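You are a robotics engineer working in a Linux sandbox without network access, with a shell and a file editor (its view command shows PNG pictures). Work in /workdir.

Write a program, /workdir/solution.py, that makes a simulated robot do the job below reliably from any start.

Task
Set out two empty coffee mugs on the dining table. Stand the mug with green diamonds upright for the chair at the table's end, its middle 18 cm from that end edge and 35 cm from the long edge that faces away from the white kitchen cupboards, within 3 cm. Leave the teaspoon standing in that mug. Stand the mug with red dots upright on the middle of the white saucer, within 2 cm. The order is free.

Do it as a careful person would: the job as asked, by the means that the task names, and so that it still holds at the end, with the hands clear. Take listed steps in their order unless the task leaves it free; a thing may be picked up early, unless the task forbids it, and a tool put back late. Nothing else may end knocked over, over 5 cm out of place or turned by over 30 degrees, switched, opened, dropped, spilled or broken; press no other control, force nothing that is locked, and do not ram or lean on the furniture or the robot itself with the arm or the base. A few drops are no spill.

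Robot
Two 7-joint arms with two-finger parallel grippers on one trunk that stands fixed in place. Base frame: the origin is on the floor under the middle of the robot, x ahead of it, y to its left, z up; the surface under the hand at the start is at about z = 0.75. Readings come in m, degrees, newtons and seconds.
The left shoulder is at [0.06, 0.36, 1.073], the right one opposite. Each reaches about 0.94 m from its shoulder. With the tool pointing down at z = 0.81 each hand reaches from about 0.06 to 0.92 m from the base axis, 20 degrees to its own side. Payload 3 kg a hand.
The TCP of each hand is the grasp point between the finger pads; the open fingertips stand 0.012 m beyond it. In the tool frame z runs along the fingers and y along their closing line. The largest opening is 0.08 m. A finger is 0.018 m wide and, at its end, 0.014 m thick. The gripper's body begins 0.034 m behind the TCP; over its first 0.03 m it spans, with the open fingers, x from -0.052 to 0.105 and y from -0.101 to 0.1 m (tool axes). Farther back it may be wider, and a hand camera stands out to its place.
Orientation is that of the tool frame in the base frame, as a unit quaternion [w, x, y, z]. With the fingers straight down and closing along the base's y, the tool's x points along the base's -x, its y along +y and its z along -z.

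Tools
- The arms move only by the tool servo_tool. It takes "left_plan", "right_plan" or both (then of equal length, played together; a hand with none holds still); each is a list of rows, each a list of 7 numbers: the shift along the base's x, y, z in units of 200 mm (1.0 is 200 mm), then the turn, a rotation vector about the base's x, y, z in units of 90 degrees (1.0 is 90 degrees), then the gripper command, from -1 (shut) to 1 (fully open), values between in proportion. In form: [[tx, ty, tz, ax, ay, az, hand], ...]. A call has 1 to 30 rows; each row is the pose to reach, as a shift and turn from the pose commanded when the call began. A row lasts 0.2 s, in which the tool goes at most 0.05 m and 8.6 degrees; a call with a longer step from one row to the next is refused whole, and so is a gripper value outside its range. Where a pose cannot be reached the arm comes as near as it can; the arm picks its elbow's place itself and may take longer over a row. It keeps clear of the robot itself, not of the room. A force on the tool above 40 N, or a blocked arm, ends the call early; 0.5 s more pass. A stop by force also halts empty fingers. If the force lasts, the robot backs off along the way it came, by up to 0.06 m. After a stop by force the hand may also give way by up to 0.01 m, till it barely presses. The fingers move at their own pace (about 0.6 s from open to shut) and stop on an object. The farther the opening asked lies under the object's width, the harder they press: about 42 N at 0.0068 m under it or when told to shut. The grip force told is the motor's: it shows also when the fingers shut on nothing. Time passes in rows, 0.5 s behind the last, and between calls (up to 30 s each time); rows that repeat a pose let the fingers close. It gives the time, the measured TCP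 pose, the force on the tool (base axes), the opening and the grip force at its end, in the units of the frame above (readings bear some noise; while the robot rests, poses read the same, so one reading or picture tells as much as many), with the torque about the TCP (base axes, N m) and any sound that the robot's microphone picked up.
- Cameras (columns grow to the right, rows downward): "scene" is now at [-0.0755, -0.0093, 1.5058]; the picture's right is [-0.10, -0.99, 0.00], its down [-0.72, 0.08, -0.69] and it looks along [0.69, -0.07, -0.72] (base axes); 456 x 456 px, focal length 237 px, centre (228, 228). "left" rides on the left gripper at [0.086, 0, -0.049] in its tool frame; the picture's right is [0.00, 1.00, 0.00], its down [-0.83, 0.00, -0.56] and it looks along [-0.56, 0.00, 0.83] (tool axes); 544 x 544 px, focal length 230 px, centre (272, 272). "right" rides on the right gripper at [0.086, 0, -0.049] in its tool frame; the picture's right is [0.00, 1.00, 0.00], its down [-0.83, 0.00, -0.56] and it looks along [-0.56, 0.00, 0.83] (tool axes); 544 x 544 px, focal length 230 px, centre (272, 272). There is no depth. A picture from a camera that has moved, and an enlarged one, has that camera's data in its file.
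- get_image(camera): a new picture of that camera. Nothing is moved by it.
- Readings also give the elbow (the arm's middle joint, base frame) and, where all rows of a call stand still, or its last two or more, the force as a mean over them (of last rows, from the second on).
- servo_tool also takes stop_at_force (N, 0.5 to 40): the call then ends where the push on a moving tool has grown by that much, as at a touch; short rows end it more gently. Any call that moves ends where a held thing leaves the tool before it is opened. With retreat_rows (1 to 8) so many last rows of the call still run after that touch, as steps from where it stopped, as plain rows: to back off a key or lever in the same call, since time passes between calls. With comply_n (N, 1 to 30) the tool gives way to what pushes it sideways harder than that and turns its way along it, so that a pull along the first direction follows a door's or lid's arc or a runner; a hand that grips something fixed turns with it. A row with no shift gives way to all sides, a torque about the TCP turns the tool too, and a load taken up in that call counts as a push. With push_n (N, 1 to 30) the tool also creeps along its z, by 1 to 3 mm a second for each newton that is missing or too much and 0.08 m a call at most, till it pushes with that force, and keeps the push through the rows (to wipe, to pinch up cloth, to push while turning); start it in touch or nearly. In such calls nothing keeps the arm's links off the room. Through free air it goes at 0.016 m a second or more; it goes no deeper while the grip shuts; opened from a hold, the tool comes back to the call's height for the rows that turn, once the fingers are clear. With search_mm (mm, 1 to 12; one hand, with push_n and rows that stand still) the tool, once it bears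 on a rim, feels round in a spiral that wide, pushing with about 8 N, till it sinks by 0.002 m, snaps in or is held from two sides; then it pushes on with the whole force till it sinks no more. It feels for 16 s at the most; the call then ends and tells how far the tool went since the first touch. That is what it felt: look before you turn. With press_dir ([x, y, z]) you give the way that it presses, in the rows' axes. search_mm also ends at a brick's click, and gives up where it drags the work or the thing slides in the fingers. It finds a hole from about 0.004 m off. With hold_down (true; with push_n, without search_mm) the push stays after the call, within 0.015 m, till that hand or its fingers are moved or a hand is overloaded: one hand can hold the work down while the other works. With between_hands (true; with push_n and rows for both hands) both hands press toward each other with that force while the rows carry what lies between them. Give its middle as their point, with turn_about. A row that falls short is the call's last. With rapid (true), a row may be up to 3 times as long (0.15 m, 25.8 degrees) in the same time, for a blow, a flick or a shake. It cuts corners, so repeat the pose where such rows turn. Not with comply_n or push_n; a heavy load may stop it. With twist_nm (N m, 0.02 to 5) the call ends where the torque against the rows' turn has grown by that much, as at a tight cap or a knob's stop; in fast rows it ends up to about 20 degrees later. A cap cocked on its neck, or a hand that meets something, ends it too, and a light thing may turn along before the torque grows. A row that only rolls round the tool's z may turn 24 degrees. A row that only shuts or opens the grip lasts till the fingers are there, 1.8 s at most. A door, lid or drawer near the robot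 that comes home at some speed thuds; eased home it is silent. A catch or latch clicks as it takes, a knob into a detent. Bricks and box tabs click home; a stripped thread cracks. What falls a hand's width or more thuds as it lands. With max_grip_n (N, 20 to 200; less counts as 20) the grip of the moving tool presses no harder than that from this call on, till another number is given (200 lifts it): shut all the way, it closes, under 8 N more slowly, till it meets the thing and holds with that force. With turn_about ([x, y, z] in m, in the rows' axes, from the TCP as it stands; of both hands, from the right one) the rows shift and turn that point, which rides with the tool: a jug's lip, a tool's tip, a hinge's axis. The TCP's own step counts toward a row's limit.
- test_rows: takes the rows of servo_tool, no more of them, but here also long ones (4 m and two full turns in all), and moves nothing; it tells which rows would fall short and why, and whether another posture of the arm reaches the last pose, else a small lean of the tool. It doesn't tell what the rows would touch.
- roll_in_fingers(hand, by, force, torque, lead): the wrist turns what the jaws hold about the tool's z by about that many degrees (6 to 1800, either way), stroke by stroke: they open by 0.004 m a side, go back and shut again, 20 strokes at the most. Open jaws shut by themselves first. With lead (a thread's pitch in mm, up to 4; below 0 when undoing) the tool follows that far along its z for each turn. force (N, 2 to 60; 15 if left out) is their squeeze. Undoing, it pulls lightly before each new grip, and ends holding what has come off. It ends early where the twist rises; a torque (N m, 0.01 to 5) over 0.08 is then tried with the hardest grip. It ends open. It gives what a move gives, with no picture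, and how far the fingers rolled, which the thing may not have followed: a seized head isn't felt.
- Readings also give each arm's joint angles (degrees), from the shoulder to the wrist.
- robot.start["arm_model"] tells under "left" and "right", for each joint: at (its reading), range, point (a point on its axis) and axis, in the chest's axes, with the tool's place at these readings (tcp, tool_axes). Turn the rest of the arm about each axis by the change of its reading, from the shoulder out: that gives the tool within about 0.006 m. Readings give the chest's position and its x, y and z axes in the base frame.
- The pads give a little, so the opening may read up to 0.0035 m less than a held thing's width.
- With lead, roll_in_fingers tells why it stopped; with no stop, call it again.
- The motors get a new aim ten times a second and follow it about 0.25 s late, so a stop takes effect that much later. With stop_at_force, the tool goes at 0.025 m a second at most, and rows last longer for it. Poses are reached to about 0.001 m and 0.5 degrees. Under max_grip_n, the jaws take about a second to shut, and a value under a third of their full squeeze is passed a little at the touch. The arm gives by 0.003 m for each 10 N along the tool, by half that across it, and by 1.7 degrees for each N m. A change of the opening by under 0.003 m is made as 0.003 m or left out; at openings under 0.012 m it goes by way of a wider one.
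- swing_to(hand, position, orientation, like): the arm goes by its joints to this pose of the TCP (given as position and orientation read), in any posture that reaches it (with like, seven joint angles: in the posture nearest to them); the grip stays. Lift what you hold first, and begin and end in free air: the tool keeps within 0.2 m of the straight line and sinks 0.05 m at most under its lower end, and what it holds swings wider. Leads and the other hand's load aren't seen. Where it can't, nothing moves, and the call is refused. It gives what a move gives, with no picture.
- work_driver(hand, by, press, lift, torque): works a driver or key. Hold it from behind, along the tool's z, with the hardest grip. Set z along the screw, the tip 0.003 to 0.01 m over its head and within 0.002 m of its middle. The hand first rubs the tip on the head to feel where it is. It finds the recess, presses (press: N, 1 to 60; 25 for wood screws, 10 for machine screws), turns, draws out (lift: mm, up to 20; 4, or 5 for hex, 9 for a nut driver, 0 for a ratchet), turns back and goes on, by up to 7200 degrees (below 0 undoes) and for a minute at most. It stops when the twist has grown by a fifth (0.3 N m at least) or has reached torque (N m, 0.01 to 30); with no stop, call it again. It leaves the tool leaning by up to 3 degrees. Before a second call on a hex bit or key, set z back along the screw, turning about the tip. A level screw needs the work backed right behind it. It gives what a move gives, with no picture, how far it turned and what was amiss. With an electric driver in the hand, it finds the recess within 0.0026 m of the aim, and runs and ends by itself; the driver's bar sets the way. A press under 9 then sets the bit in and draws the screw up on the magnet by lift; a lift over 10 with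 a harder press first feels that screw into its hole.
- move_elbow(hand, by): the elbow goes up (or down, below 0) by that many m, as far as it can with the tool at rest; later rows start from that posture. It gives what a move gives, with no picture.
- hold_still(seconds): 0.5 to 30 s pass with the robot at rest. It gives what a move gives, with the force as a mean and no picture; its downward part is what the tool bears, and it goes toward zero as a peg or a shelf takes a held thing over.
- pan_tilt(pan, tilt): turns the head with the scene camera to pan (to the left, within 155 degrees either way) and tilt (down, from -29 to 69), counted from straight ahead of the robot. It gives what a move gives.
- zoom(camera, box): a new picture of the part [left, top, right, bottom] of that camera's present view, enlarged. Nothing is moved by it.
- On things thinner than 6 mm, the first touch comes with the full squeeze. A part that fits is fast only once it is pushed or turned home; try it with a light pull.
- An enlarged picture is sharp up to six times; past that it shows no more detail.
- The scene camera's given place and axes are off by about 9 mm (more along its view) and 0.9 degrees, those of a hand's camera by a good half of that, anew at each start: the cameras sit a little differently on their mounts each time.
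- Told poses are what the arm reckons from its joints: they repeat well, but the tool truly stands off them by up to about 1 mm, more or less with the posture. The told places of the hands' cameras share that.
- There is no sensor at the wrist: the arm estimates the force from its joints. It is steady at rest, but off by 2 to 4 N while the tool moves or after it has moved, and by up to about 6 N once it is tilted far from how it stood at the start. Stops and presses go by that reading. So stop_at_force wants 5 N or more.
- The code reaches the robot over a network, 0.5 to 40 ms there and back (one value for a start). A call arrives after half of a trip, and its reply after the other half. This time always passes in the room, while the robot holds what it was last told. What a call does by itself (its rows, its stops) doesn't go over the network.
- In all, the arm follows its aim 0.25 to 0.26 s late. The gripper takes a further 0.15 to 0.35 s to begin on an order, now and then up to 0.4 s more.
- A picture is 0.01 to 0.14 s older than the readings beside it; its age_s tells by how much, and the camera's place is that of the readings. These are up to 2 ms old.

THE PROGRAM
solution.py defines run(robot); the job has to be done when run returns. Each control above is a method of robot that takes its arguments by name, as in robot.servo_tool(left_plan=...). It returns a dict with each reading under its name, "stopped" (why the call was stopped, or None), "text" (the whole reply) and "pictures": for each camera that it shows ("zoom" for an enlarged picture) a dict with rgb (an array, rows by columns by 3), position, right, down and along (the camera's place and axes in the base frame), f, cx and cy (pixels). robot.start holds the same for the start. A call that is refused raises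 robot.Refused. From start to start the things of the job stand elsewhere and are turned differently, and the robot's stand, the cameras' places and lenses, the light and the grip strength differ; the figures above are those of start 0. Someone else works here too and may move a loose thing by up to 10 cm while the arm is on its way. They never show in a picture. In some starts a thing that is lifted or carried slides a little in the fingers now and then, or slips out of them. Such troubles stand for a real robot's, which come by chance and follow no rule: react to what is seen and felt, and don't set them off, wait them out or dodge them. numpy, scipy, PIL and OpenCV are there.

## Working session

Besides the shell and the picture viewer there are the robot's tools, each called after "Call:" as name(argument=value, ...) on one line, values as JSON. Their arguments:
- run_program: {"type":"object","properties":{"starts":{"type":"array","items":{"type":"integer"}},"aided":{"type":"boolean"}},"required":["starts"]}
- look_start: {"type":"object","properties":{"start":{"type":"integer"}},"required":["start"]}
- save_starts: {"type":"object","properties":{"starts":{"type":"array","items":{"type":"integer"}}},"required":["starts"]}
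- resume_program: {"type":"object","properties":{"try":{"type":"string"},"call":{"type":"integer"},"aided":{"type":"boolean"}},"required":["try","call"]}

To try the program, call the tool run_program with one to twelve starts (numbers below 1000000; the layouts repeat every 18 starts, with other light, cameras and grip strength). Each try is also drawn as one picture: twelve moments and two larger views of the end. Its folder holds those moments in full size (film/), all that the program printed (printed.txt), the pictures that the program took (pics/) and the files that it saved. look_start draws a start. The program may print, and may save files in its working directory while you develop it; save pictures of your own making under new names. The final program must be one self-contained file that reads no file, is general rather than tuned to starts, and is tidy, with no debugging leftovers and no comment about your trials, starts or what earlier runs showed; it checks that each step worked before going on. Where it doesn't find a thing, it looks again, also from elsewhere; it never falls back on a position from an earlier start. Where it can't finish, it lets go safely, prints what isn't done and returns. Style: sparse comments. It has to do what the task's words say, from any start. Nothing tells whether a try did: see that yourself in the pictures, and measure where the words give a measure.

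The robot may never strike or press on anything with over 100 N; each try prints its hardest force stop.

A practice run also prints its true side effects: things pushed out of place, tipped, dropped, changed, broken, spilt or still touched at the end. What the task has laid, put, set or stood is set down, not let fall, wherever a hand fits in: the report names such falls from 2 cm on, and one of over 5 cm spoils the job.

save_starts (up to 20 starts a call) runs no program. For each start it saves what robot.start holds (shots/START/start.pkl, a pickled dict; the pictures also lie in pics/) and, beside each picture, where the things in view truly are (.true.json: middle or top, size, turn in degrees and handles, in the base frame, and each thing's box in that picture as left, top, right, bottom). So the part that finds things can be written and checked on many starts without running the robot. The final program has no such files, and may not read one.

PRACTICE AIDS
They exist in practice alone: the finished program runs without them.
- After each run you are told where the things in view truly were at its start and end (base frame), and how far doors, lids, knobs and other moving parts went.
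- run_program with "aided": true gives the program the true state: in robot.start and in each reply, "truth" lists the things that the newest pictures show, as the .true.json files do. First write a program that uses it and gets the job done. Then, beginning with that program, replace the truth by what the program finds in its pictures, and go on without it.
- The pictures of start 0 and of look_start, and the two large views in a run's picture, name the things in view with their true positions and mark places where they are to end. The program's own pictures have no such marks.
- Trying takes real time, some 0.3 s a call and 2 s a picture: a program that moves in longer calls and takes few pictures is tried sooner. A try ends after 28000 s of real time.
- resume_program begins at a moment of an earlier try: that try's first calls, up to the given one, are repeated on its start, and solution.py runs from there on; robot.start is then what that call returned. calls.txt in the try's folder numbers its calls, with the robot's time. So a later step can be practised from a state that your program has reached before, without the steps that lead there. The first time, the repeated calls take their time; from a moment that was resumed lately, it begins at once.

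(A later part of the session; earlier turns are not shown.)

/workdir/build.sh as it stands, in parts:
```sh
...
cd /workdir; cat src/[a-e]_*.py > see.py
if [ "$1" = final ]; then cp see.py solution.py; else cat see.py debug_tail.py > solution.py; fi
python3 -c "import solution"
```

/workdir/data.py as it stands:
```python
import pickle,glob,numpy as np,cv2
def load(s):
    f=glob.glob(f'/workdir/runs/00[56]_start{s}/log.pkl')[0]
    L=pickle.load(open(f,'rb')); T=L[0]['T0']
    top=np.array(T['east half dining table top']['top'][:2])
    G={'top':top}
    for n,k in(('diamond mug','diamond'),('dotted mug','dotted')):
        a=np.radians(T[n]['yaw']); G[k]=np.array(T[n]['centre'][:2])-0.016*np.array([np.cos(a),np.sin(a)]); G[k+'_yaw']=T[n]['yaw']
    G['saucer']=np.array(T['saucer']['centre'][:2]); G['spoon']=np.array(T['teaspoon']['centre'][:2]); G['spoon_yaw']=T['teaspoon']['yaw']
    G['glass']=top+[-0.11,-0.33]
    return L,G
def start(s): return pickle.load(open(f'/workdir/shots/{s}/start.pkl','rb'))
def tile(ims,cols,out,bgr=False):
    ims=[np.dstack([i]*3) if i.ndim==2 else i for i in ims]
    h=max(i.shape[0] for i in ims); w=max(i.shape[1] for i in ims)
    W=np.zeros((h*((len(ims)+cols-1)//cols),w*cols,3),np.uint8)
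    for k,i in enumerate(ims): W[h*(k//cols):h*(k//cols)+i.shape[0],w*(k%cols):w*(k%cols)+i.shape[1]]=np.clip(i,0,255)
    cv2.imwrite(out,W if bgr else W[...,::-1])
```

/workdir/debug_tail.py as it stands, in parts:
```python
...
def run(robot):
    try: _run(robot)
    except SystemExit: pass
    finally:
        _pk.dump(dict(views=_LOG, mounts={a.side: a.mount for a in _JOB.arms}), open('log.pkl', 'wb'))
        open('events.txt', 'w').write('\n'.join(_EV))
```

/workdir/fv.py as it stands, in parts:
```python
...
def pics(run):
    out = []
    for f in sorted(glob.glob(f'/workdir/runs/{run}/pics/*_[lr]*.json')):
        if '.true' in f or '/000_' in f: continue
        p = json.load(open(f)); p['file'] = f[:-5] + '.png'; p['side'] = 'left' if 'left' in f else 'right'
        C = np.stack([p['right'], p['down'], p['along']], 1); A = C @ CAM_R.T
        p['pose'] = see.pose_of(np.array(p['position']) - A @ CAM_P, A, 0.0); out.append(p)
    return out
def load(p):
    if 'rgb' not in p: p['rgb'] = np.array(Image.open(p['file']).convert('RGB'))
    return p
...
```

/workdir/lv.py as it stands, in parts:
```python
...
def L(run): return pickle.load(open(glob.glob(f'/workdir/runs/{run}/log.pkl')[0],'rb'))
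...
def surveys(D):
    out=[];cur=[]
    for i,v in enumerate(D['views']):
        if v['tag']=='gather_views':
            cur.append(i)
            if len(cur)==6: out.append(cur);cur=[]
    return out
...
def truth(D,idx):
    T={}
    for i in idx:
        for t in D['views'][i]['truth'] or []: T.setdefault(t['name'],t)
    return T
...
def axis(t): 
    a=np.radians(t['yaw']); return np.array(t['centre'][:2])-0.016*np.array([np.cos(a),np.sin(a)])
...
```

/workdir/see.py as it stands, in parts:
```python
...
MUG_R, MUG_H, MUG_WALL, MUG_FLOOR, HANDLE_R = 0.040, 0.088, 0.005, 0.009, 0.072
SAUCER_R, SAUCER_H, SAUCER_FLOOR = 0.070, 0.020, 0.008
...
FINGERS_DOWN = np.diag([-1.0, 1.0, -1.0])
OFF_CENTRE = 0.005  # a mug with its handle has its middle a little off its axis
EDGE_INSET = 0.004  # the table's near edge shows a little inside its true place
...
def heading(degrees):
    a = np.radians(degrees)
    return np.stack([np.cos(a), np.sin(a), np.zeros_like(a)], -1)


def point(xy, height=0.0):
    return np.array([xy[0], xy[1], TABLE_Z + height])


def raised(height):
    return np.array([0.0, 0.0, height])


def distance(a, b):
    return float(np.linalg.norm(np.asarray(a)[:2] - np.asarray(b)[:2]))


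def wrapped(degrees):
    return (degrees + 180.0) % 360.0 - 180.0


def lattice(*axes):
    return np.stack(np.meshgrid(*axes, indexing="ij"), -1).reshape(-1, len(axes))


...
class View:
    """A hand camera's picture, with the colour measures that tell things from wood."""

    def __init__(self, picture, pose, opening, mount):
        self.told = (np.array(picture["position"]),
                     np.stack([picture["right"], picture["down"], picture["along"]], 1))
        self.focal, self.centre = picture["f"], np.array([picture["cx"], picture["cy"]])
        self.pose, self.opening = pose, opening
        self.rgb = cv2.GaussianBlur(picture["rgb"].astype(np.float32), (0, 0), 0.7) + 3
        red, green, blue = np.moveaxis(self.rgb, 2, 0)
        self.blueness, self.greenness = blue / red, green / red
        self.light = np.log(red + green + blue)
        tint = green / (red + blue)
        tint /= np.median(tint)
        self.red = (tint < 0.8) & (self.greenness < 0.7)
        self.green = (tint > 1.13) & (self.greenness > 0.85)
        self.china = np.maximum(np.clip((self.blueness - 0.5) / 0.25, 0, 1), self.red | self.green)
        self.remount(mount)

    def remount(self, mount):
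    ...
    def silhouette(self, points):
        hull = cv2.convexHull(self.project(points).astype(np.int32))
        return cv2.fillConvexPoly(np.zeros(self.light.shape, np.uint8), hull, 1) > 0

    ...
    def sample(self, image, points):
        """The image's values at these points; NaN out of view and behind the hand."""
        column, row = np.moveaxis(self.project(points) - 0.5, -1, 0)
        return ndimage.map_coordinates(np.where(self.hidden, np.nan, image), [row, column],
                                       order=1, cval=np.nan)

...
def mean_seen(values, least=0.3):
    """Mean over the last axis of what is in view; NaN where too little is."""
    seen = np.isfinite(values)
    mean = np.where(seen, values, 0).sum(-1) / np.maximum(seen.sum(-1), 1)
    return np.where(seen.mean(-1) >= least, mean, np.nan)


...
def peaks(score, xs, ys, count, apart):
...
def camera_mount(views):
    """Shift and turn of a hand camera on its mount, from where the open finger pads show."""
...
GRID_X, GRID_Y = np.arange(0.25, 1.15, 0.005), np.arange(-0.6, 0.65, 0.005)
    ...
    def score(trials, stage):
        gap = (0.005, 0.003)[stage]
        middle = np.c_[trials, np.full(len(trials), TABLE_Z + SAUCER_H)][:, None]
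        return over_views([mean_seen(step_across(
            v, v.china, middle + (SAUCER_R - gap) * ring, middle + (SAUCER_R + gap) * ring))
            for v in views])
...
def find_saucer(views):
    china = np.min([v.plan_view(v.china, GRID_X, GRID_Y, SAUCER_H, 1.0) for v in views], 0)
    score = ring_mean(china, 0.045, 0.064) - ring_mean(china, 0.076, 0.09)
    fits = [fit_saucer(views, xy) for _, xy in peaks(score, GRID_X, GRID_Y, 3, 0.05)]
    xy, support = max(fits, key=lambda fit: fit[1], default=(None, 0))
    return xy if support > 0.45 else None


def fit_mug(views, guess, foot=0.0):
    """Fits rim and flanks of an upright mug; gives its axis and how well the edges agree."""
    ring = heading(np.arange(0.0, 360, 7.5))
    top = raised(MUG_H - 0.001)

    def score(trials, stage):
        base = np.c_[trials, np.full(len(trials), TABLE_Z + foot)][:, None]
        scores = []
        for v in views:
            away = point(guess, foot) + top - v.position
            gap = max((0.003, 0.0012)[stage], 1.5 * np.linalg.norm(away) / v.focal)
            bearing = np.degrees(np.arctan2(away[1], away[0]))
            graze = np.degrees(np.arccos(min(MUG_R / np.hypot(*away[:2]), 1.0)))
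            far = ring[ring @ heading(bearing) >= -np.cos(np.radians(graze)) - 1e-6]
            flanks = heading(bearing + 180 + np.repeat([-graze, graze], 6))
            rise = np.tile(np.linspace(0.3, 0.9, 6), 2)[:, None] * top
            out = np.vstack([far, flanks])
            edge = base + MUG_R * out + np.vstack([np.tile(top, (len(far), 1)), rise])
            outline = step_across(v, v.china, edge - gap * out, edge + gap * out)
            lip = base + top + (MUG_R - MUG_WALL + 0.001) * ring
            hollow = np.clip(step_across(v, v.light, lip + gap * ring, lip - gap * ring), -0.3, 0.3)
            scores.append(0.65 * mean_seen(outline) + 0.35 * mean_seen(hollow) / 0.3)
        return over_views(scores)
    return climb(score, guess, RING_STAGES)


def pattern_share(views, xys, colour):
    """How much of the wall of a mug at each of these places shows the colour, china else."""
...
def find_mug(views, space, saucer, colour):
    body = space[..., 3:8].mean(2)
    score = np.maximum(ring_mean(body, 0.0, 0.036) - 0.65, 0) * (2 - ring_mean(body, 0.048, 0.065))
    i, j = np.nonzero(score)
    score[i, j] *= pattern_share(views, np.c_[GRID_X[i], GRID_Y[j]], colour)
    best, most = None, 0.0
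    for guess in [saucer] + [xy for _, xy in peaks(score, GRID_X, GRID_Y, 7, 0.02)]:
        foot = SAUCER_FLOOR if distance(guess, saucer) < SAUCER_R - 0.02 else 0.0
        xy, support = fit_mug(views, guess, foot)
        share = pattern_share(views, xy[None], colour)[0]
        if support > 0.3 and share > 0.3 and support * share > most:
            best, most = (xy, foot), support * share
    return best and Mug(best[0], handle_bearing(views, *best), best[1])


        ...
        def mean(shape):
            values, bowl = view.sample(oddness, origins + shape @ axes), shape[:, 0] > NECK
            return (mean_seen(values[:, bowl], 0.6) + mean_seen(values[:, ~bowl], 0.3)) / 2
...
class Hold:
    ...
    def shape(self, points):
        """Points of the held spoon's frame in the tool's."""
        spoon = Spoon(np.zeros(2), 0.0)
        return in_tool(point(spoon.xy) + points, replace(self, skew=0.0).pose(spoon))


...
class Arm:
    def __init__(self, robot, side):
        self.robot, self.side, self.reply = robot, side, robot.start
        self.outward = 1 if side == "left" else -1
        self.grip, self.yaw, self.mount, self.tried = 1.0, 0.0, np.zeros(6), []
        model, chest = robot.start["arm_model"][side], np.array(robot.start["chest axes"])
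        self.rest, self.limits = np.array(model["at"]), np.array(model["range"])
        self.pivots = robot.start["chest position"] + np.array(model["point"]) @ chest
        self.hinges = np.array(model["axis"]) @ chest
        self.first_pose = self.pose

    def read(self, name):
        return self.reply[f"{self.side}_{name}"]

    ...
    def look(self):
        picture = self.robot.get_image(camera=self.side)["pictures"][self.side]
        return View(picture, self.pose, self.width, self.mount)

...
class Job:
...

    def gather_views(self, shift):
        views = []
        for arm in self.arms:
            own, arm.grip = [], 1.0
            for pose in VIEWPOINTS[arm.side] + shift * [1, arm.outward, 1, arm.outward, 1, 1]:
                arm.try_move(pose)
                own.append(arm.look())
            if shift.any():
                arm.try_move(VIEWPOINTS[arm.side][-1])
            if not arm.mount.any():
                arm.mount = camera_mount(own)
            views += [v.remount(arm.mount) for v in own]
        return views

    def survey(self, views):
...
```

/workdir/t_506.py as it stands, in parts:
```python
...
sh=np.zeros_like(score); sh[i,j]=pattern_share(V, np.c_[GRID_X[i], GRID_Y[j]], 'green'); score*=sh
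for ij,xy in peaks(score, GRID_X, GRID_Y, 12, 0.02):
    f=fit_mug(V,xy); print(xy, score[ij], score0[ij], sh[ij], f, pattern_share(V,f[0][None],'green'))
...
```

```bash
cd /workdir && cp -r src /tmp/src_v29 && cp see.py /tmp/see_old.py && python - <<'E'
import re
def sub(f,a,b):
    s=open(f).read(); assert s.count(a)==1,(f,a,s.count(a)); open(f,'w').write(s.replace(a,b))
sub('src/a_head.py','''OFF_CENTRE =''','''WHITE = np.array([1.0, 0.93, 0.88])  # the colour of china in a balanced picture
REACH = 0.95
OFF_CENTRE =''')
sub('src/b_see.py','''    def __init__(self, picture, pose, opening, mount):''','''    def __init__(self, picture, pose, opening, mount, gains):''')
sub('src/b_see.py','''        self.rgb = cv2.GaussianBlur(picture["rgb"].astype(np.float32), (0, 0), 0.7) + 3
''','''        self.shot = cv2.GaussianBlur(picture["rgb"].astype(np.float32), (0, 0), 0.7)
        self.balance(gains).remount(mount)

    def balance(self, gains):
        self.rgb = self.shot * np.float32(gains) + 3
''')
sub('src/b_see.py','''self.red | self.green)
        self.remount(mount)
''','''self.red | self.green)
        return self
''')
sub('src/b_see.py','''def fit_mug(views, guess, foot=0.0):''','''def white_balance(views, saucer):
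    """Gains that take a camera's colour cast out, judged by the saucer; ones if it is not seen."""
    span = np.linspace(-0.035, 0.035, 12)
    spots = point(saucer, SAUCER_FLOOR) + lattice(span, span, [0])
    colours = np.hstack([[v.sample(c, spots) for c in np.moveaxis(v.shot, 2, 0)] for v in views])
    colours = colours[:, colours[2] > 0.55 * colours[0]]
    if colours.shape[1] < 50:
        return np.ones(3)
    return np.clip(WHITE / np.median(colours / colours[0], 1), 0.75, 1.35)


def fit_mug(views, guess, foot=0.0):''')
sub('src/b_see.py','''    i, j = np.nonzero(score)
''','''    score[GRID_X > REACH] = 0
    i, j = np.nonzero(score)
''')
sub('src/b_see.py','''peaks(score, GRID_X, GRID_Y, 7, 0.02)''','''peaks(score, GRID_X, GRID_Y, 12, 0.02)''')
sub('src/c_move.py','''        self.grip, self.yaw, self.mount, self.tried = 1.0, 0.0, np.zeros(6), []
''','''        self.grip, self.yaw, self.tried = 1.0, 0.0, []
        self.mount, self.gains = np.zeros(6), np.ones(3)
''')
sub('src/c_move.py','''self.width, self.mount)''','''self.width, self.mount, self.gains)''')
sub('src/e_job.py','''    def gather_views(self, shift):
        views = []
        for arm in self.arms:
            own, arm.grip = [], 1.0
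''','''    def calibrate(self, views):
        """Measures, while that is unknown, how each camera sits and how it shows white."""
        for arm, own in views.items():
            if not arm.mount.any():
                arm.mount = camera_mount(own)
            views[arm] = [v.remount(arm.mount) for v in own]
        unbalanced = [arm for arm in views if (arm.gains == 1).all()]
        saucer = find_saucer(sum(views.values(), [])) if unbalanced else None
        for arm in unbalanced if saucer is not None else []:
            arm.gains = white_balance(views[arm], saucer)
            views[arm] = [v.balance(arm.gains) for v in views[arm]]

    def gather_views(self, shift):
        views = {arm: [] for arm in self.arms}
        for arm, own in views.items():
            arm.grip = 1.0
''')
sub('src/e_job.py','''            if not arm.mount.any():
                arm.mount = camera_mount(own)
            views += [v.remount(arm.mount) for v in own]
        return views
''','''        self.calibrate(views)
        return sum(views.values(), [])
''')
sub('debug_tail.py','self.width, self.mount)','self.width, self.mount, self.gains)')
sub('debug_tail.py','mounts={a.side: a.mount for a in _JOB.arms})','mounts={a.side: a.mount for a in _JOB.arms}, gains={a.side: a.gains for a in _JOB.arms})')
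E
cat src/[a-e]_*.py > see.py; cp /tmp/see_old.py see_old.py; sed -n 68,105p src/e_job.py; cat t_sp3.py t_end.py t_st.py t_hold.py | head -120
```

```text
    def calibrate(self, views):
        """Measures, while that is unknown, how each camera sits and how it shows white."""
        for arm, own in views.items():
            if not arm.mount.any():
                arm.mount = camera_mount(own)
            views[arm] = [v.remount(arm.mount) for v in own]
        unbalanced = [arm for arm in views if (arm.gains == 1).all()]
        saucer = find_saucer(sum(views.values(), [])) if unbalanced else None
        for arm in unbalanced if saucer is not None else []:
            arm.gains = white_balance(views[arm], saucer)
            views[arm] = [v.balance(arm.gains) for v in views[arm]]

    def gather_views(self, shift):
        views = {arm: [] for arm in self.arms}
        for arm, own in views.items():
            arm.grip = 1.0
            for pose in VIEWPOINTS[arm.side] + shift * [1, arm.outward, 1, arm.outward, 1, 1]:
                arm.try_move(pose)
                own.append(arm.look())
            if shift.any():
                arm.try_move(VIEWPOINTS[arm.side][-1])
        self.calibrate(views)
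        return sum(views.values(), [])

    def survey(self, views):
        space, saucer = standing_space(views), find_saucer(views)
        if saucer is None:
            raise Impasse("the saucer was not found")
        dotted, diamond = (find_mug(views, space, saucer, colour) for colour in ("red", "green"))
        if not (dotted and diamond):
            raise Impasse("a mug was not found standing")
        self.table = self.table or find_table(views, [saucer, dotted.xy, diamond.xy])
        if not self.table:
            raise Impasse("the table's edges were not found")
        scene = Scene(self.table, saucer, dotted, diamond, find_spoon(views, self.table))
        if not scene.spoon:
            scene.contents = find_standing_spoon(views, diamond)
from lv import *
import sys
for r in sys.argv[2:]:
  D=L(r); print(r)
  last=None
  for i,v in enumerate(D['views']):
    for t in v['truth'] or []:
        if t['name']==sys.argv[1]:
            s=([float(x) for x in t['centre']],round(t['yaw']),t.get('tilt'))
            if s!=last: print(' ',i,v['tag'],s)
            last=s
from t_gaps import *
from lv import *
from multiprocessing import Pool
def one(f):
    r=f.split('/')[-2]; D=L(r); SV=surveys(D); idx=SV[-1]; T=truth(D,idx); job=Job.__new__(Job); job.table=find_table(views(D,SV[0]),[truth(D,SV[0])[n]['centre'][:2] for n in('saucer','dotted mug','diamond mug')])
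    try: sc=job.survey(views(D,idx))
    except Impasse as e: return f'{r} {e}'
    g=np.array(T['east half dining table top']['top'][:2])+[-.21,-.52]; s=T['saucer']['centre']
    tm=lambda t,g:max(distance(t['centre'],g),distance(axis(t),g))*1e3
    return f"{r:12} dot {sc.dotted.miss(sc.saucer)*1e3:3.0f} true {tm(T['dotted mug'],s):3.0f} | dia {sc.diamond.miss(sc.goal)*1e3:3.0f} true {tm(T['diamond mug'],g):3.0f} goal {(sc.goal-g)*1e3} h {wrapped(sc.dotted.handle-T['dotted mug']['yaw']):.0f} {wrapped(sc.diamond.handle-T['diamond mug']['yaw']):.0f}"
if __name__=='__main__':
    with Pool(2) as p:
        for o in p.imap(one,sorted(glob.glob(f'/workdir/runs/{sys.argv[1]}/log.pkl'))): print(o,flush=True)
import numpy as np; np.set_printoptions(suppress=True)
from lv import *
from see import *
import see,time
import warnings; warnings.simplefilter('ignore')
def lines(mug,leans,along):
    out=heading(leans[:,0]); side=heading(leans[:,0]+90)
    tip=point(mug.xy,mug.foot+MUG_FLOOR)+leans[:,1:2]*out+leans[:,2:3]*side
    rim=point(mug.xy,mug.foot+MUG_H)+(MUG_R-MUG_WALL-0.002)*out
    d=(rim-tip)/np.linalg.norm(rim-tip,axis=1,keepdims=True)
    return tip[:,None]+along[:,None]*d[:,None]
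def sil(v,points):
    m=np.zeros(v.light.shape,np.uint8)
    cv2.fillConvexPoly(m, cv2.convexHull(v.project(points).astype(np.int32)), 1); return m>0
def fs(views,mug):
    leans=lattice(np.arange(0,360,3.),np.arange(-0.024,0.025,0.008),[-0.016,-0.008,0,0.008,0.016])
    scores=[]
    for v in views:
        xy,sup=fit_mug([v],mug.xy,mug.foot)
        if sup<0.3: continue
        m=replace(mug,xy=xy)
        mouth=point(xy,mug.foot+MUG_H)+(MUG_R-MUG_WALL)*heading(np.arange(0.,360,10))
        wall=sil(v,m.points())&~sil(v,mouth)
        P=lines(m,leans,np.linspace(0.045,0.132,20))
        across=np.cross(P[:,-1]-P[:,0],P[:,10]-v.position); across=0.006*(across/np.linalg.norm(across,axis=1,keepdims=True))[:,None]
        ridge=[]
        for im,full in((v.light,0.25),(v.blueness,0.15)):
            im=np.where(wall,np.nan,im)
            c=v.sample(im,P); a,b=(c-v.sample(im,P+across))/full,(c-v.sample(im,P-across))/full
            ridge.append(np.clip(np.maximum(np.minimum(a,b),np.minimum(-a,-b)),0,1))
        scores.append(np.maximum(*ridge))
    R=np.array(scores); n=np.isfinite(R).sum(2); S=np.nansum(R,2)
    sc=np.sort(S/(n+4),0)[-3:].mean(0); i=sc.argmax()
    return leans[i],sc[i],(S/(n+4))[:,i]
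for r,k,D,idx,T in allsurveys():
    t=T['diamond mug']; sp=T.get('teaspoon'); pos=sp and sp['centre'][2]>0.79
    if not pos and k%2: continue
    V=views(D,idx); xy=fit_mug(V,axis(t))[0]
    l,s,S=fs(V,Mug(xy,t['yaw']))
    if pos or s>0.2: print(r,k,'IN ' if pos else 'out',np.round(l,3),round(s,2),S.round(2), np.round(np.degrees(np.arctan2(*(np.array(sp['centre'][:2])-axis(t))[::-1]))) if pos else t['yaw'])
from t_see import *
for f in ('007_start4','008_start4','008_start40'):
    L=pickle.load(open(f'runs/{f}/log.pkl','rb'))
    for p in L[5 if f[2]=='7' else 0:]:
        if p['tag'] in('at','closed','held'):
            v=View(p,pose_of(p['read']['right_position'],quat_R(p['read']['right_orientation']),0))
            t=time.time(); print(f,p['tag'],fit_hold(v,Hold(-0.04,30)),fit_hold(v,Hold(-0.033,18)),time.time()-t)
```

```bash
cd /workdir && cat > t_bal.py <<'E'
import sys, pickle, numpy as np, warnings
import see, see_old, data
from PIL import Image
import json, glob
_D = pickle.load(open('/workdir/runs/028_start327/log.pkl','rb'))['views'][0]
from fv import pics, load
from multiprocessing import Pool
np.set_printoptions(precision=1,suppress=True,linewidth=200)
class A:
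    def __init__(s): s.mount, s.gains = np.zeros(6), np.ones(3)
def build(P, new):
    if new:
        arms={'left':A(),'right':A()}; views={a:[] for a in arms.values()}
        for p in P: views[arms[p['side']]].append(see.View(p,p['pose'],0.08,np.zeros(6),np.ones(3)))
        job=see.Job.__new__(see.Job); job.table=None; job.calibrate(views)
        return job, sum(views.values(),[]), arms
    V=[see_old.View(p,p['pose'],0.08,np.zeros(6)) for p in P]
    for own in (V[:3],V[3:]):
        m=see_old.camera_mount(own); [v.remount(m) for v in own]
    job=see_old.Job.__new__(see_old.Job); job.table=None
    return job,V,None
TRUTH={s:data.load(s)[1] for s in range(18)}
def one(a):
    r,new,cast=a; G=TRUTH[int(r.split('start')[1])%18]; mod=see if new else see_old
    P=[load(p) for p in pics(r)[:6]]
    if cast is not None:
        _,_,arms=build(P,True)
        P=[dict(p,rgb=np.clip(p['rgb']*arms[p['side']].gains/see.WHITE*np.array(cast),0,255).astype(np.uint8)) for p in P]
    job,V,arms=build(P,new)
    try: sc=job.survey(V)
    except mod.Impasse as e: return r,str(e)
    d=lambda a,b:see.distance(a,b)*1e3
    g=G['glass']; C=sc.clutter; near=C[np.hypot(*(C[:,:2]-g).T)<0.04]
    return r,[d(sc.saucer,G['saucer']),d(sc.diamond.xy,G['diamond']),d(sc.dotted.xy,G['dotted']),abs(see.wrapped(sc.diamond.handle-G['diamond_yaw'])),abs(see.wrapped(sc.dotted.handle-G['dotted_yaw'])),
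      d(sc.goal,G['top']+[-.21,-.52]), d(sc.spoon.xy,G['spoon']) if sc.spoon else 999, abs(see.wrapped(sc.spoon.yaw-G['spoon_yaw'])) if sc.spoon else 999,
      100*mod.pattern_share(V,sc.diamond.xy[None],'green')[0],100*mod.pattern_share(V,sc.dotted.xy[None],'red')[0], (near[:,2].max()-.75)*1e3 if len(near) else 0,
      ((C[:,0]<G['top'][0]-0.2)&(C[:,0]>G['top'][0]-0.5)&(abs(C[:,1]-G['top'][1]+0.3)<0.35)).sum()]
if __name__=='__main__':
    runs=list(pickle.load(open('/tmp/cast.pkl','rb'))[0].values())[::int(sys.argv[1])]
    for spec in sys.argv[2:]:
        new,cast=eval(spec)
        with Pool(2) as p: R=p.map(one,[(r,new,cast) for r in runs],1)
        print('==',spec,len(R),'| saucer dia dot hdia hdot goal spoon syaw shG shR glassH ghost')
        for r,e in R:
            if isinstance(e,str): print('  ',r,e)
            elif max(e[:3])>7 or max(e[3:5])>20 or e[5]>10 or e[6]>10 or e[7]>10 or e[10]<60: print('  ',r,np.array(e))
        E=np.array([e for r,e in R if not isinstance(e,str)])
        if len(E): print(np.percentile(E,[0,50,90,100],axis=0),flush=True)
E
time python t_bal.py 1 "1,None"
```

```text
== 1,None 82 | saucer dia dot hdia hdot goal spoon syaw shG shR glassH ghost
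   011_start10 [  7.9   2.1   2.1   0.    2.    6.    1.5   0.8  44.1  81.3 130.    0. ]
   020_start95 [  8.9   3.6   2.9   0.    2.    4.1   4.3   0.2  86.2  72.  120.    0. ]
   022_start206 [  3.6   1.8   3.    0.   62.   11.5   4.5   1.8  68.8  72.7 110.    0. ]
[[  0.5   0.    0.    0.    2.    0.    0.5   0.   39.9  58.8 110.    0. ]
 [  3.1   1.8   1.8   0.    2.    3.    2.7   1.1  77.1  79.1 140.    0. ]
 [  5.2   3.    3.    0.    2.    5.5   4.5   1.8  83.7  84.1 330.    0. ]
 [  8.9   5.2   4.6   4.   62.   11.5   8.    2.   86.2  85.9 330.  188. ]]
real	4m18.308s
user	8m15.283s
sys	0m5.990s
```

```bash
cd /workdir && time python t_bal.py 1 "0,None"
```

```text
== 0,None 82 | saucer dia dot hdia hdot goal spoon syaw shG shR glassH ghost
   011_start10 a mug was not found standing
   020_start95 [  8.9   3.6   2.9   0.    2.    4.1   4.3   0.2  87.6  72.8 120.    0. ]
   021_start102 a mug was not found standing
   022_start205 a mug was not found standing
   022_start206 [  3.6   2.1   3.    0.   62.   11.5   4.5   1.8  58.6  62.6 110.    0. ]
   023_start322 a mug was not found standing
   033_start502 a mug was not found standing
   033_start506 a mug was not found standing
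[[  0.7   0.    0.    0.    2.    0.    0.    0.   48.7  49.8 110.    0. ]
 [  3.2   1.6   1.7   0.    2.    3.    2.8   1.   74.9  77.9 140.    0. ]
 [  5.1   3.1   3.    0.    2.    5.    4.8   1.6  83.8  84.8 330.   98. ]
 [  8.9   4.7   4.6   4.   62.   11.5   8.    2.   91.6  93.  330.  288. ]]
real	4m25.252s
user	8m23.275s
sys	0m13.423s
```

```bash
cd /workdir && python - <<'E'
from fv import *; from data import tile
tile([load(p)['rgb'] for p in pics('022_start206')[:6]],3,'/tmp/m.png')
E
```

```text
(no output)
```

View /tmp/m.png

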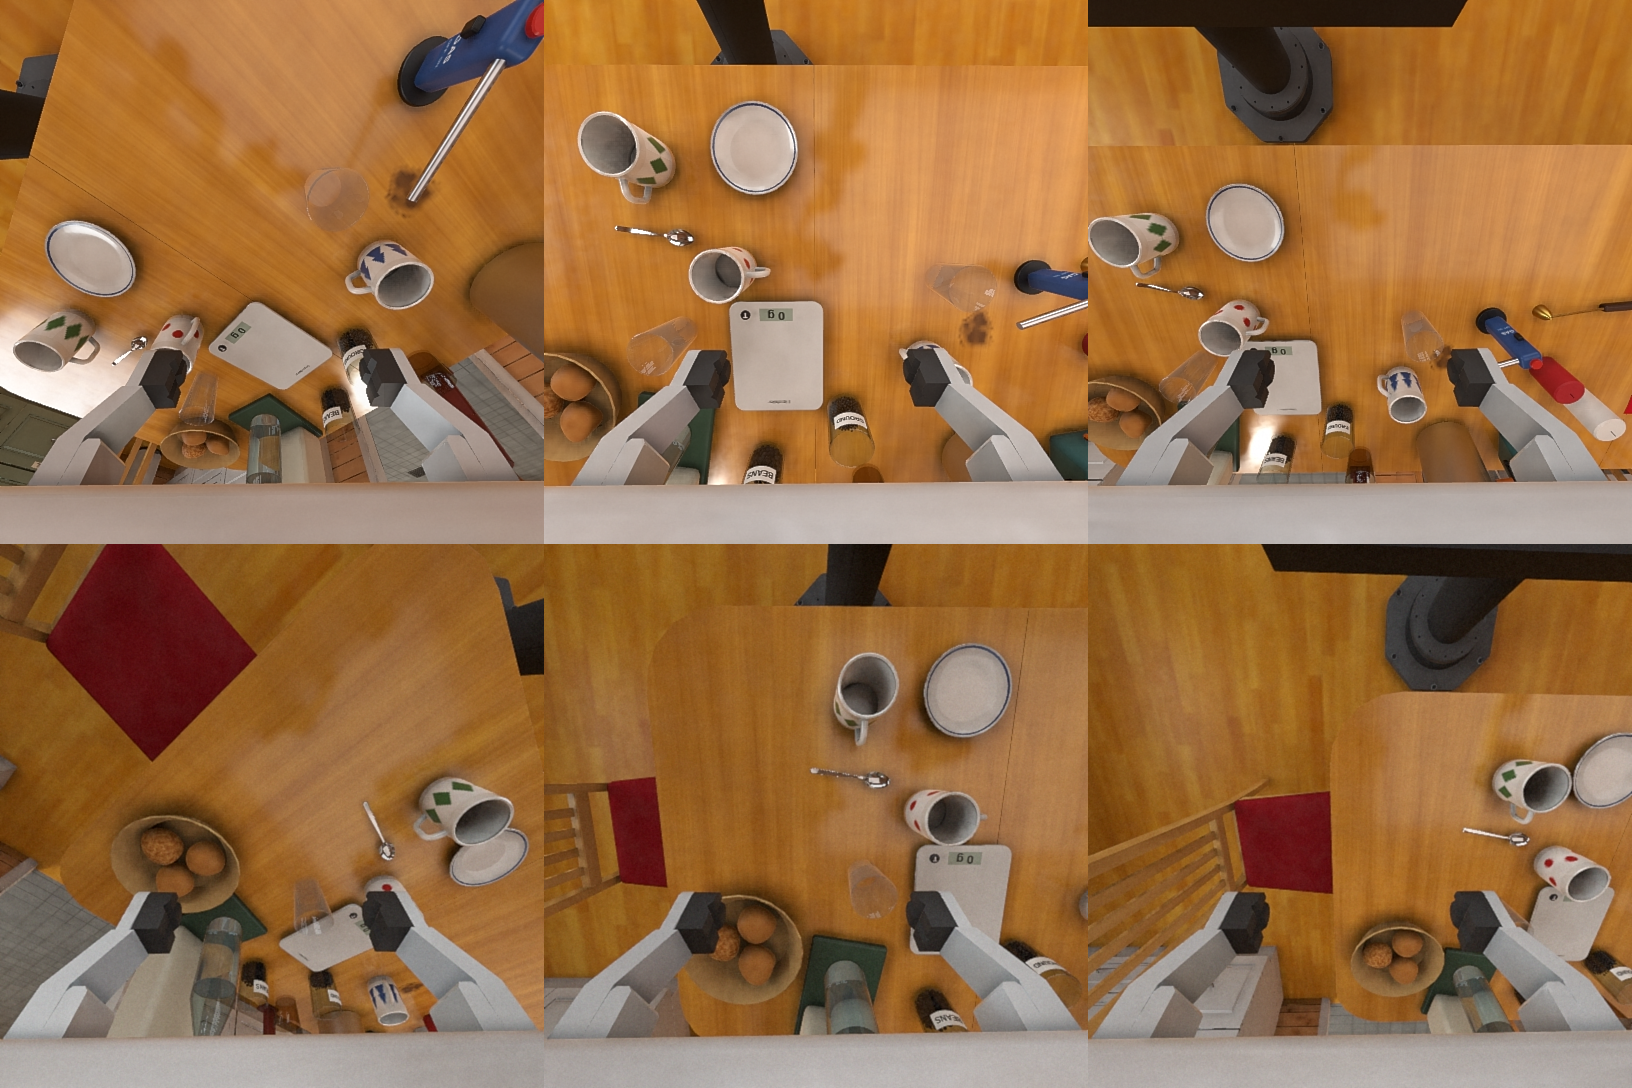

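```bash
cd /workdir && cat > t_sh.py <<'E'
from t_bal import *; from see import *; from data import tile
np.set_printoptions(precision=2)
def parts(views,xy,colour):
    band = lattice(np.arange(0.0, 360, 10), np.linspace(0.02, 0.06, 5)); out = heading(band[:, 0])
    wall = point(xy) + MUG_R * out + band[:, 1:] * raised(1); T=[];C=[]
    for v in views:
        sight = v.position - wall; facing = (sight * out).sum(1) > 0.25 * np.linalg.norm(sight, axis=1)
        T.append(np.where(facing, v.sample(getattr(v, colour), wall), np.nan)); C.append(np.where(facing, v.sample(v.china, wall), np.nan))
    return mean_seen(np.hstack(T),0.02),mean_seen(np.hstack(C),0.02),np.array([mean_seen(t,0.02) for t in T]),np.array([mean_seen(t,0.02) for t in C])
def f(r):
    G=TRUTH[int(r.split('start')[1])%18]; P=[load(p) for p in pics(r)[:6]]; job,V,arms=build(P,True)
    return r,[parts(V,fit_mug(V,G[n])[0],c) for n,c in (('diamond','green'),('dotted','red'))],[a.gains for a in arms.values()]
if __name__=='__main__':
    runs=list(pickle.load(open('/tmp/cast.pkl','rb'))[0].values())
    with Pool(2) as p: R=p.map(f,runs,1)
    for k in (0,1):
        print(np.percentile([r[1][k][:2] for r in R],[0,10,50,100],axis=0).T)
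        for r in sorted(R,key=lambda r:r[1][k][1])[:4]+sorted(R,key=lambda r:r[1][k][0])[:3]: print(r[0],*[np.round(x,3) for x in r[1][k]],r[2])
E
time python t_sh.py
```

```text
[[0.06 0.1  0.23 0.28]
 [0.62 0.75 0.88 0.93]]
020_start100 0.091 0.616 [ nan  nan  nan  nan 0.04 0.12] [ nan  nan  nan  nan 0.31 0.8 ] [array([1.  , 0.99, 1.  ]), array([1.  , 0.97, 0.95])]
011_start10 0.109 0.664 [ nan  nan  nan  nan 0.02 0.16] [ nan  nan  nan  nan 0.32 0.87] [array([1.  , 1.  , 0.99]), array([1.  , 1.  , 0.99])]
028_start352 0.063 0.681 [ nan  nan  nan  nan 0.04 0.08] [ nan  nan  nan  nan 0.4  0.89] [array([1.  , 0.99, 0.97]), array([1.  , 0.97, 0.94])]
023_start322 0.078 0.682 [ nan  nan  nan  nan 0.   0.12] [ nan  nan  nan  nan 0.32 0.89] [array([1.  , 0.97, 0.98]), array([1.  , 1.03, 1.08])]
021_start106 0.056 0.793 [0.05 0.    nan  nan 0.   0.1 ] [0.98 0.58  nan  nan 0.4  0.93] [array([1.  , 1.  , 0.98]), array([1.  , 1.01, 1.  ])]
022_start208 0.057 0.712 [ nan  nan  nan  nan 0.   0.09] [ nan  nan  nan  nan 0.38 0.91] [array([1.  , 1.07, 1.1 ]), array([1.  , 0.99, 0.95])]
028_start352 0.063 0.681 [ nan  nan  nan  nan 0.04 0.08] [ nan  nan  nan  nan 0.4  0.89] [array([1.  , 0.99, 0.97]), array([1.  , 0.97, 0.94])]
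[[0.07 0.08 0.1  0.14]
 [0.77 0.85 0.89 0.93]]
021_start104 0.075 0.767 [0.08  nan 0.11  nan 0.06 0.  ] [0.77  nan 0.87  nan 0.74 0.34] [array([1.  , 1.03, 1.06]), array([1.  , 0.99, 0.99])]
012_start11 0.101 0.79 [0.   0.12 0.09 0.12 0.04 0.13] [0.46 0.67 0.73 0.92 0.83 0.91] [array([1.  , 0.93, 0.88]), array([1.  , 0.92, 0.87])]
014_start14 0.093 0.82 [0.09  nan 0.1   nan 0.1   nan] [0.72  nan 0.87  nan 0.86  nan] [array([1.  , 0.98, 0.97]), array([1.  , 0.98, 0.96])]
015_start31 0.084 0.825 [0.1   nan 0.05 0.13 0.08  nan] [0.72  nan 0.83 0.94 0.86  nan] [array([1.  , 0.97, 0.94]), array([1.  , 0.93, 0.88])]
011_start2 0.067 0.908 [0.05  nan 0.06  nan 0.1  0.04] [0.86  nan 0.92  nan 0.92 0.95] [array([1.  , 0.96, 0.97]), array([1.  , 0.95, 0.96])]
020_start95 0.075 0.848 [0.07  nan 0.08  nan 0.05 0.1 ] [0.83  nan 0.86  nan 0.82 0.87] [array([1.  , 1.03, 1.02]), array([1.  , 0.98, 0.95])]
019_start39 0.075 0.85 [0.07 0.04 0.04  nan 0.08 0.11] [0.71 0.78 0.92  nan 0.89 0.93] [array([1.  , 1.  , 0.97]), array([1.  , 0.97, 0.93])]
real	0m21.342s
user	0m37.400s
sys	0m2.177s
```

```bash
cd /workdir && cat > t_hb3.py <<'E'
from t_bal import *; from see import *; from data import tile
import lv
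np.set_printoptions(precision=2)
bearings = np.arange(0.0, 360, 4)
def raw(views, xy, foot):
    loop = np.array([[0.052, 0.071], [0.06, 0.069], [0.066, 0.062], [0.068, 0.052], [0.065, 0.04]])
    ear = point(xy, foot) + heading(bearings)[:, None] * loop[:, :1] + loop[:, 1:] * raised(1)
    scores = []
    ring=heading(np.arange(0.,360,15)); body=point(xy,foot)+np.vstack([MUG_R*ring,MUG_R*ring+raised(MUG_H)])
    for v in views:
        size = int(0.009 * v.focal / np.linalg.norm(point(xy, MUG_H) - v.position)) * 2 + 1
        pale, bright = (cv2.morphologyEx(image, cv2.MORPH_TOPHAT, np.ones((size, size))) for image in (v.china, v.light))
        thin = cv2.dilate(pale + 2 * np.minimum(bright / 0.4, 1) * v.china, np.ones((3, 3)))
        scores.append([v.sample(image, ear) for image in (thin, v.china, cv2.dilate(v.china,np.ones((3,3))), v.silhouette(body).astype(np.float32), cv2.dilate(pale,np.ones((3,3))))])
    return np.array(scores)
def f(r):
    G=TRUTH[int(r.split('start')[1])%18]; P=[load(p) for p in pics(r)[:6]]; job,V,arms=build(P,True)
    return [(r,n,G[n+'_yaw'],raw(V,fit_mug(V,G[n])[0],0)) for n in ('diamond','dotted')]
def g(r):
    D=lv.L(r); out=[]; SV=lv.surveys(D); mk=lambda idx:[dict(D['views'][i]['pic'],pose=D['views'][i]['pose'],side=D['views'][i]['side']) for i in idx]
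    _,_,arms=build(mk(SV[0]),True)
    for k,idx in list(enumerate(SV))[1:7]:
        T=lv.truth(D,idx); V=[View(p,p['pose'],0.08,arms[p['side']].mount,arms[p['side']].gains) for p in mk(idx)]
        for n in ('diamond mug','dotted mug'):
            if n in T:
                foot=SAUCER_FLOOR*(T[n]['centre'][2]>0.798); xy,s=fit_mug(V,lv.axis(T[n]),foot)
                if s>0.3: out.append((f'{r}:{k}',n,T[n]['yaw'],raw(V,xy,foot)))
    return out
if __name__=='__main__':
    runs=list(pickle.load(open('/tmp/cast.pkl','rb'))[0].values())
    logs=[x.split('/')[-2] for x in sorted(glob.glob('runs/02[018]*/log.pkl')+glob.glob('runs/01[458]*/log.pkl'))]
    with Pool(2) as p: R=sum(p.map(f,runs,1),[])+sum(p.map(g,logs,1),[])
    pickle.dump(R,open('/tmp/hb.pkl','wb')); print(len(R))
E
time python t_hb3.py; cat > t_hb4.py <<'E'
import pickle,numpy as np; from see import *
np.set_printoptions(precision=2,suppress=True,linewidth=220)
R=pickle.load(open('/tmp/hb.pkl','rb')); B=np.arange(0.,360,4)
def cur(S):
    s=np.nan_to_num(mean_seen(np.moveaxis(mean_seen(S[:,:2]),0,-1),1.5/len(S))).prod(0); return s
def veto(S,p=1):
    m=mean_seen(S); wide=m[:,2]
    return cur(S)*np.nan_to_num(np.nanmin(np.where(np.isfinite(wide),wide,1),0))**p
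def best2(S):
    m=mean_seen(S); t=-np.sort(-m[:,0]*m[:,1],0)[:2]; wide=m[:,2]
    return np.nan_to_num(t).mean(0)*np.nanmin(np.where(np.isfinite(wide),wide,1),0)
def outside(S):
    T=np.where(S[:,3:4]>0.5,np.nan,S); m=mean_seen(T); wide=mean_seen(S)[:,2]
    s=np.nan_to_num(mean_seen(np.moveaxis(m[:,:2],0,-1),0.5/len(S))).prod(0)
    return s*np.nanmin(np.where(np.isfinite(wide),wide,1),0)
def ev(name,fn):
    M=[];bad=[]
    for r,n,y,S in R:
        s=ndimage.gaussian_filter1d(fn(S),1,mode='wrap'); e=abs(wrapped(B-y)); m=s[e>20].max()/(s[e<=12].max()+1e-9); M.append(m)
        if m>0.95: bad.append((r,n[:3],int(wrapped(B[s.argmax()]-y)),round(float(m),2)))
    print(name,np.percentile(M,[50,90,97,99,100]),bad)
if __name__=='__main__':
    ev('cur',cur); ev('veto',veto); ev('veto2',lambda S:veto(S,2)); ev('best2',best2); ev('outside',outside)
    for r,n,y,S in R:
        if r=='022_start206' and n=='dotted':
            for k in range(4): print(k); print(mean_seen(S)[:,k][:,4:28])
E
python t_hb4.py
```

```text
742
cur [0.34 0.65 0.73 0.78 1.3 ] [('022_start206', 'dot', -62, 1.12), ('020_start95:1', 'dot', 19, 0.99), ('020_start95:2', 'dot', 19, 1.08), ('020_start95:3', 'dot', 19, 1.08), ('028_start352:6', 'dia', -22, 1.3)]
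veto [0.06 0.47 0.69 0.78 4.18] [('020_start94', 'dot', -42, 1.24), ('022_start203', 'dot', 2, 0.97), ('022_start206', 'dot', -54, 4.18), ('028_start352:6', 'dia', -18, 1.13)]
veto2 [ 0.02  0.33  0.71  0.83 11.71] [('020_start94', 'dot', -42, 2.26), ('022_start203', 'dot', -106, 1.19), ('022_start206', 'dot', -54, 11.71), ('028_start352:6', 'dia', -14, 0.98)]
best2 [0.1  0.5  0.71 0.86 3.35] [('020_start94', 'dot', -42, 1.37), ('022_start206', 'dot', -58, 3.35), ('028_start352:6', 'dia', -18, 1.03)]
outside [0.02 0.32 0.59 0.67 4.75] [('020_start94', 'dot', -42, 1.92), ('022_start206', 'dot', -58, 4.75)]
0
[[0.45 0.47 0.73 0.74 0.79 1.1  1.25 1.3  1.   0.77 0.07 0.2  0.36 0.39 0.54 0.53 0.56 1.01 1.72 1.96 1.37 0.52 0.4  0.44]
 [1.96 1.98 1.99 2.   1.82 1.68 1.1  0.77 0.08 0.   0.   0.   0.   0.   0.   0.   0.07 1.95 2.79 2.8  2.08 0.91 0.56 0.57]
 [ nan  nan  nan  nan  nan  nan  nan  nan  nan  nan  nan  nan  nan  nan 0.   0.04 0.13 1.47 2.9  3.   2.99 2.83 1.7  2.07]
 [ nan  nan  nan  nan  nan  nan  nan  nan  nan  nan  nan  nan  nan  nan  nan  nan  nan  nan  nan  nan  nan  nan  nan  nan]
 [1.01 1.37 1.74 1.74 1.88 1.75 1.29 0.57 0.52 0.42 0.41 0.35 0.34 0.29 0.33 0.38 0.78 1.23 1.03 0.5  0.15 0.03 0.   0.  ]
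 [0.28 0.17 0.19 0.27 0.37 0.39 0.34 0.35 0.42 0.46 0.43 0.56 0.43 0.46 0.49 0.5  0.53 0.4  0.4  0.02 0.   0.   0.   0.  ]]
1
[[0.18 0.2  0.23 0.39 0.4  0.42 0.56 0.4  0.37 0.01 0.   0.12 0.19 0.32 0.39 0.41 0.6  0.69 0.92 1.   1.   0.84 0.97 0.97]
 [1.   1.   1.   1.   1.   0.89 0.6  0.48 0.05 0.   0.   0.   0.   0.   0.   0.   0.   0.25 0.91 0.93 0.6  0.35 0.17 0.16]
 [ nan  nan  nan  nan  nan  nan  nan  nan  nan  nan  nan  nan  nan  nan 0.   0.   0.   0.02 0.63 0.94 1.   0.63 0.45 0.62]
 [ nan  nan  nan  nan  nan  nan  nan  nan  nan  nan  nan  nan  nan  nan  nan  nan  nan  nan  nan  nan  nan  nan  nan  nan]
 [1.   1.   1.   0.99 0.83 0.8  0.59 0.24 0.21 0.21 0.2  0.2  0.2  0.2  0.2  0.2  0.32 0.58 0.43 0.14 0.03 0.   0.   0.  ]
 [1.   1.   1.   1.   1.   1.   1.   1.   1.   1.   1.   1.   0.84 0.52 0.41 0.4  0.28 0.2  0.09 0.   0.   0.   0.   0.  ]]
2
[[0.2  0.23 0.4  0.4  0.43 0.59 0.6  0.57 0.4  0.35 0.1  0.18 0.28 0.37 0.46 0.56 0.69 0.83 0.99 1.   1.   1.   1.   1.  ]
 [1.   1.   1.   1.   1.   0.99 0.79 0.6  0.24 0.   0.   0.   0.   0.   0.   0.   0.04 0.77 1.   1.   0.8  0.45 0.2  0.19]
 [ nan  nan  nan  nan  nan  nan  nan  nan  nan  nan  nan  nan  nan  nan 0.   0.02 0.05 0.55 0.97 1.   1.   0.98 0.72 0.8 ]
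 [ nan  nan  nan  nan  nan  nan  nan  nan  nan  nan  nan  nan  nan  nan  nan  nan  nan  nan  nan  nan  nan  nan  nan  nan]
 [1.   1.   1.   1.   0.99 0.91 0.9  0.51 0.33 0.29 0.26 0.23 0.21 0.2  0.2  0.22 0.51 0.65 0.56 0.34 0.14 0.05 0.   0.  ]
 [1.   1.   1.   1.   1.   1.   1.   1.   1.   1.   1.   1.   0.99 0.77 0.61 0.47 0.41 0.21 0.2  0.02 0.   0.   0.   0.  ]]
3
[[0.   0.   0.   0.   0.   0.   0.   0.   0.   0.   0.16 0.2  0.28 0.47 0.98 1.   1.   1.   1.   1.   1.   1.   1.   1.  ]
 [0.   0.   0.   0.   0.   0.   0.   0.   0.   0.   0.   0.   0.   0.   0.   0.06 0.18 0.2  0.2  0.2  0.2  0.2  0.2  0.2 ]
 [ nan  nan  nan  nan  nan  nan  nan  nan  nan  nan  nan  nan  nan  nan 0.   0.   0.   0.   0.05 0.2  0.21 0.4  0.56 0.68]
 [ nan  nan  nan  nan  nan  nan  nan  nan  nan  nan  nan  nan  nan  nan  nan  nan  nan  nan  nan  nan  nan  nan  nan  nan]
 [0.   0.   0.   0.   0.12 0.2  0.2  0.25 0.39 0.38 0.41 0.43 0.43 0.44 0.37 0.38 0.4  0.34 0.4  0.36 0.34 0.35 0.2  0.24]
 [0.31 0.74 0.94 1.   1.   1.   1.   1.   1.   1.   1.   1.   1.   1.   1.   1.   1.   1.   1.   1.   1.   0.7  0.25 0.2 ]]
real	1m2.547s
user	1m41.986s
sys	0m6.205s
```

```bash
cd /workdir && python - <<'E'
s=open('t_hb3.py').read()
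s=s.replace('''    for v in views:
        size''','''    ear0,body0=ear,body
    for v in views:
        own,sup=fit_mug([v],xy,foot); d=np.r_[own-xy,0]*(sup>0.5); ear,body=ear0+d,body0+d
        size''').replace('/tmp/hb.pkl','/tmp/hb_own.pkl')
open('t_hb5.py','w').write(s)
E
python t_hb5.py; sed 's#/tmp/hb.pkl#/tmp/hb_own.pkl#' t_hb4.py > t_hb6.py; python t_hb6.py | head -5
```

```text
742
cur [0.32 0.64 0.71 0.74 1.22] [('028_start352:6', 'dia', -22, 1.22)]
veto [0.05 0.46 0.63 0.72 1.15] [('028_start352:6', 'dia', -18, 1.15)]
veto2 [0.02 0.32 0.66 0.77 1.06] [('028_start352:6', 'dia', -14, 1.06)]
best2 [0.09 0.5  0.7  0.79 1.11] [('028_start352:6', 'dia', -18, 1.11)]
outside [0.02 0.26 0.55 0.64 0.8 ] []
```

```bash
cd /workdir && cat > t_hb7.py <<'E'
from t_hb6 import *
def out_nv(S,least=0.5):
    T=np.where(S[:,3:4]>0.5,np.nan,S); m=mean_seen(T)
    return np.nan_to_num(mean_seen(np.moveaxis(m[:,:2],0,-1),least/len(S))).prod(0)
def out_v(S,k=1,fl=0.0):
    T=np.where(S[:,3:4]>0.5,np.nan,S); m=mean_seen(T)
    c=np.where(np.isfinite(m[:,k]),m[:,k],1).min(0)
    return np.nan_to_num(mean_seen(m[:,0].T,0.5/len(S)))*(c+fl)
def zero(S):
    thin=mean_seen(S[:,0]*(1-S[:,3])); c=mean_seen(S[:,1])
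    return np.nan_to_num(mean_seen(thin.T,1.5/len(S))*mean_seen(c.T,1.5/len(S)))
def zero2(S):
    thin=mean_seen(S[:,0]*(1-S[:,3])); c=mean_seen(S[:,1])
    return np.nan_to_num(mean_seen(thin.T,1.5/len(S))*mean_seen(c.T,1.5/len(S))**2)
ev('outside',outside); ev('out_nv',out_nv); ev('out_nv1.5',lambda S:out_nv(S,1.5)); ev('out_v',out_v); ev('out_v.2',lambda S:out_v(S,1,0.2)); ev('out_v2',lambda S:out_v(S,2)); ev('zero',zero); ev('zero2',zero2)
E
python t_hb7.py
```

```text
outside [0.02 0.26 0.55 0.64 0.8 ] []
out_nv [0.11 0.49 0.61 0.68 1.01] [('028_start352:6', 'dia', -30, 1.01)]
out_nv1.5 [0.11 0.49 0.61 0.68 0.86] []
out_v [0.   0.12 0.56 0.7  1.  ] [('028_start346:1', 'dot', -34, 1.0)]
out_v.2 [0.1  0.25 0.56 0.66 0.88] []
out_v2 [0.03 0.2  0.51 0.58 0.72] []
zero [0.16 0.84 0.96 1.05 1.23] [('011_start8', 'dot', 2, 0.95), ('020_start98', 'dot', 2, 0.96), ('014_start14:1', 'dot', -150, 1.12), ('014_start14:3', 'dot', 2, 0.99), ('014_start14:4', 'dot', 2, 0.96), ('014_start14:5', 'dot', -134, 1.09), ('015_start49:1', 'dot', 38, 1.01), ('015_start49:5', 'dot', 2, 0.95), ('015_start49:6', 'dot', 2, 0.98), ('020_start100:2', 'dot', 2, 0.99), ('020_start100:3', 'dot', -138, 1.05), ('020_start91:1', 'dot', -44, 1.05), ('020_start91:2', 'dot', -40, 1.15), ('020_start91:3', 'dot', -44, 1.18), ('020_start91:4', 'dot', -44, 1.23), ('020_start92:2', 'dot', 2, 0.97), ('020_start92:4', 'dot', 38, 1.02), ('020_start94:1', 'dot', -126, 1.04), ('020_start94:6', 'dot', 2, 0.98), ('021_start103:2', 'dot', -130, 1.05), ('021_start104:3', 'dot', -154, 1.0), ('021_start104:6', 'dot', -146, 1.19), ('021_start105:4', 'dot', 1, 0.97), ('021_start90:1', 'dot', -146, 1.01), ('021_start90:5', 'dot', 2, 0.96), ('028_start346:6', 'dot', -49, 1.01), ('028_start352:6', 'dia', -22, 1.1)]
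zero2 [0.08 0.72 0.88 0.97 1.11] [('018_start58', 'dot', 2, 0.96), ('022_start203', 'dot', -106, 1.03), ('028_start346', 'dot', 2, 0.96), ('014_start14:1', 'dot', -146, 1.07), ('014_start14:5', 'dot', -138, 1.03), ('020_start92:4', 'dot', 2, 0.95), ('021_start104:2', 'dot', 2, 0.98), ('021_start104:3', 'dot', -154, 1.05), ('021_start104:6', 'dot', -146, 1.11), ('028_start346:1', 'dot', -34, 1.02), ('028_start352:6', 'dia', -22, 1.11)]
```

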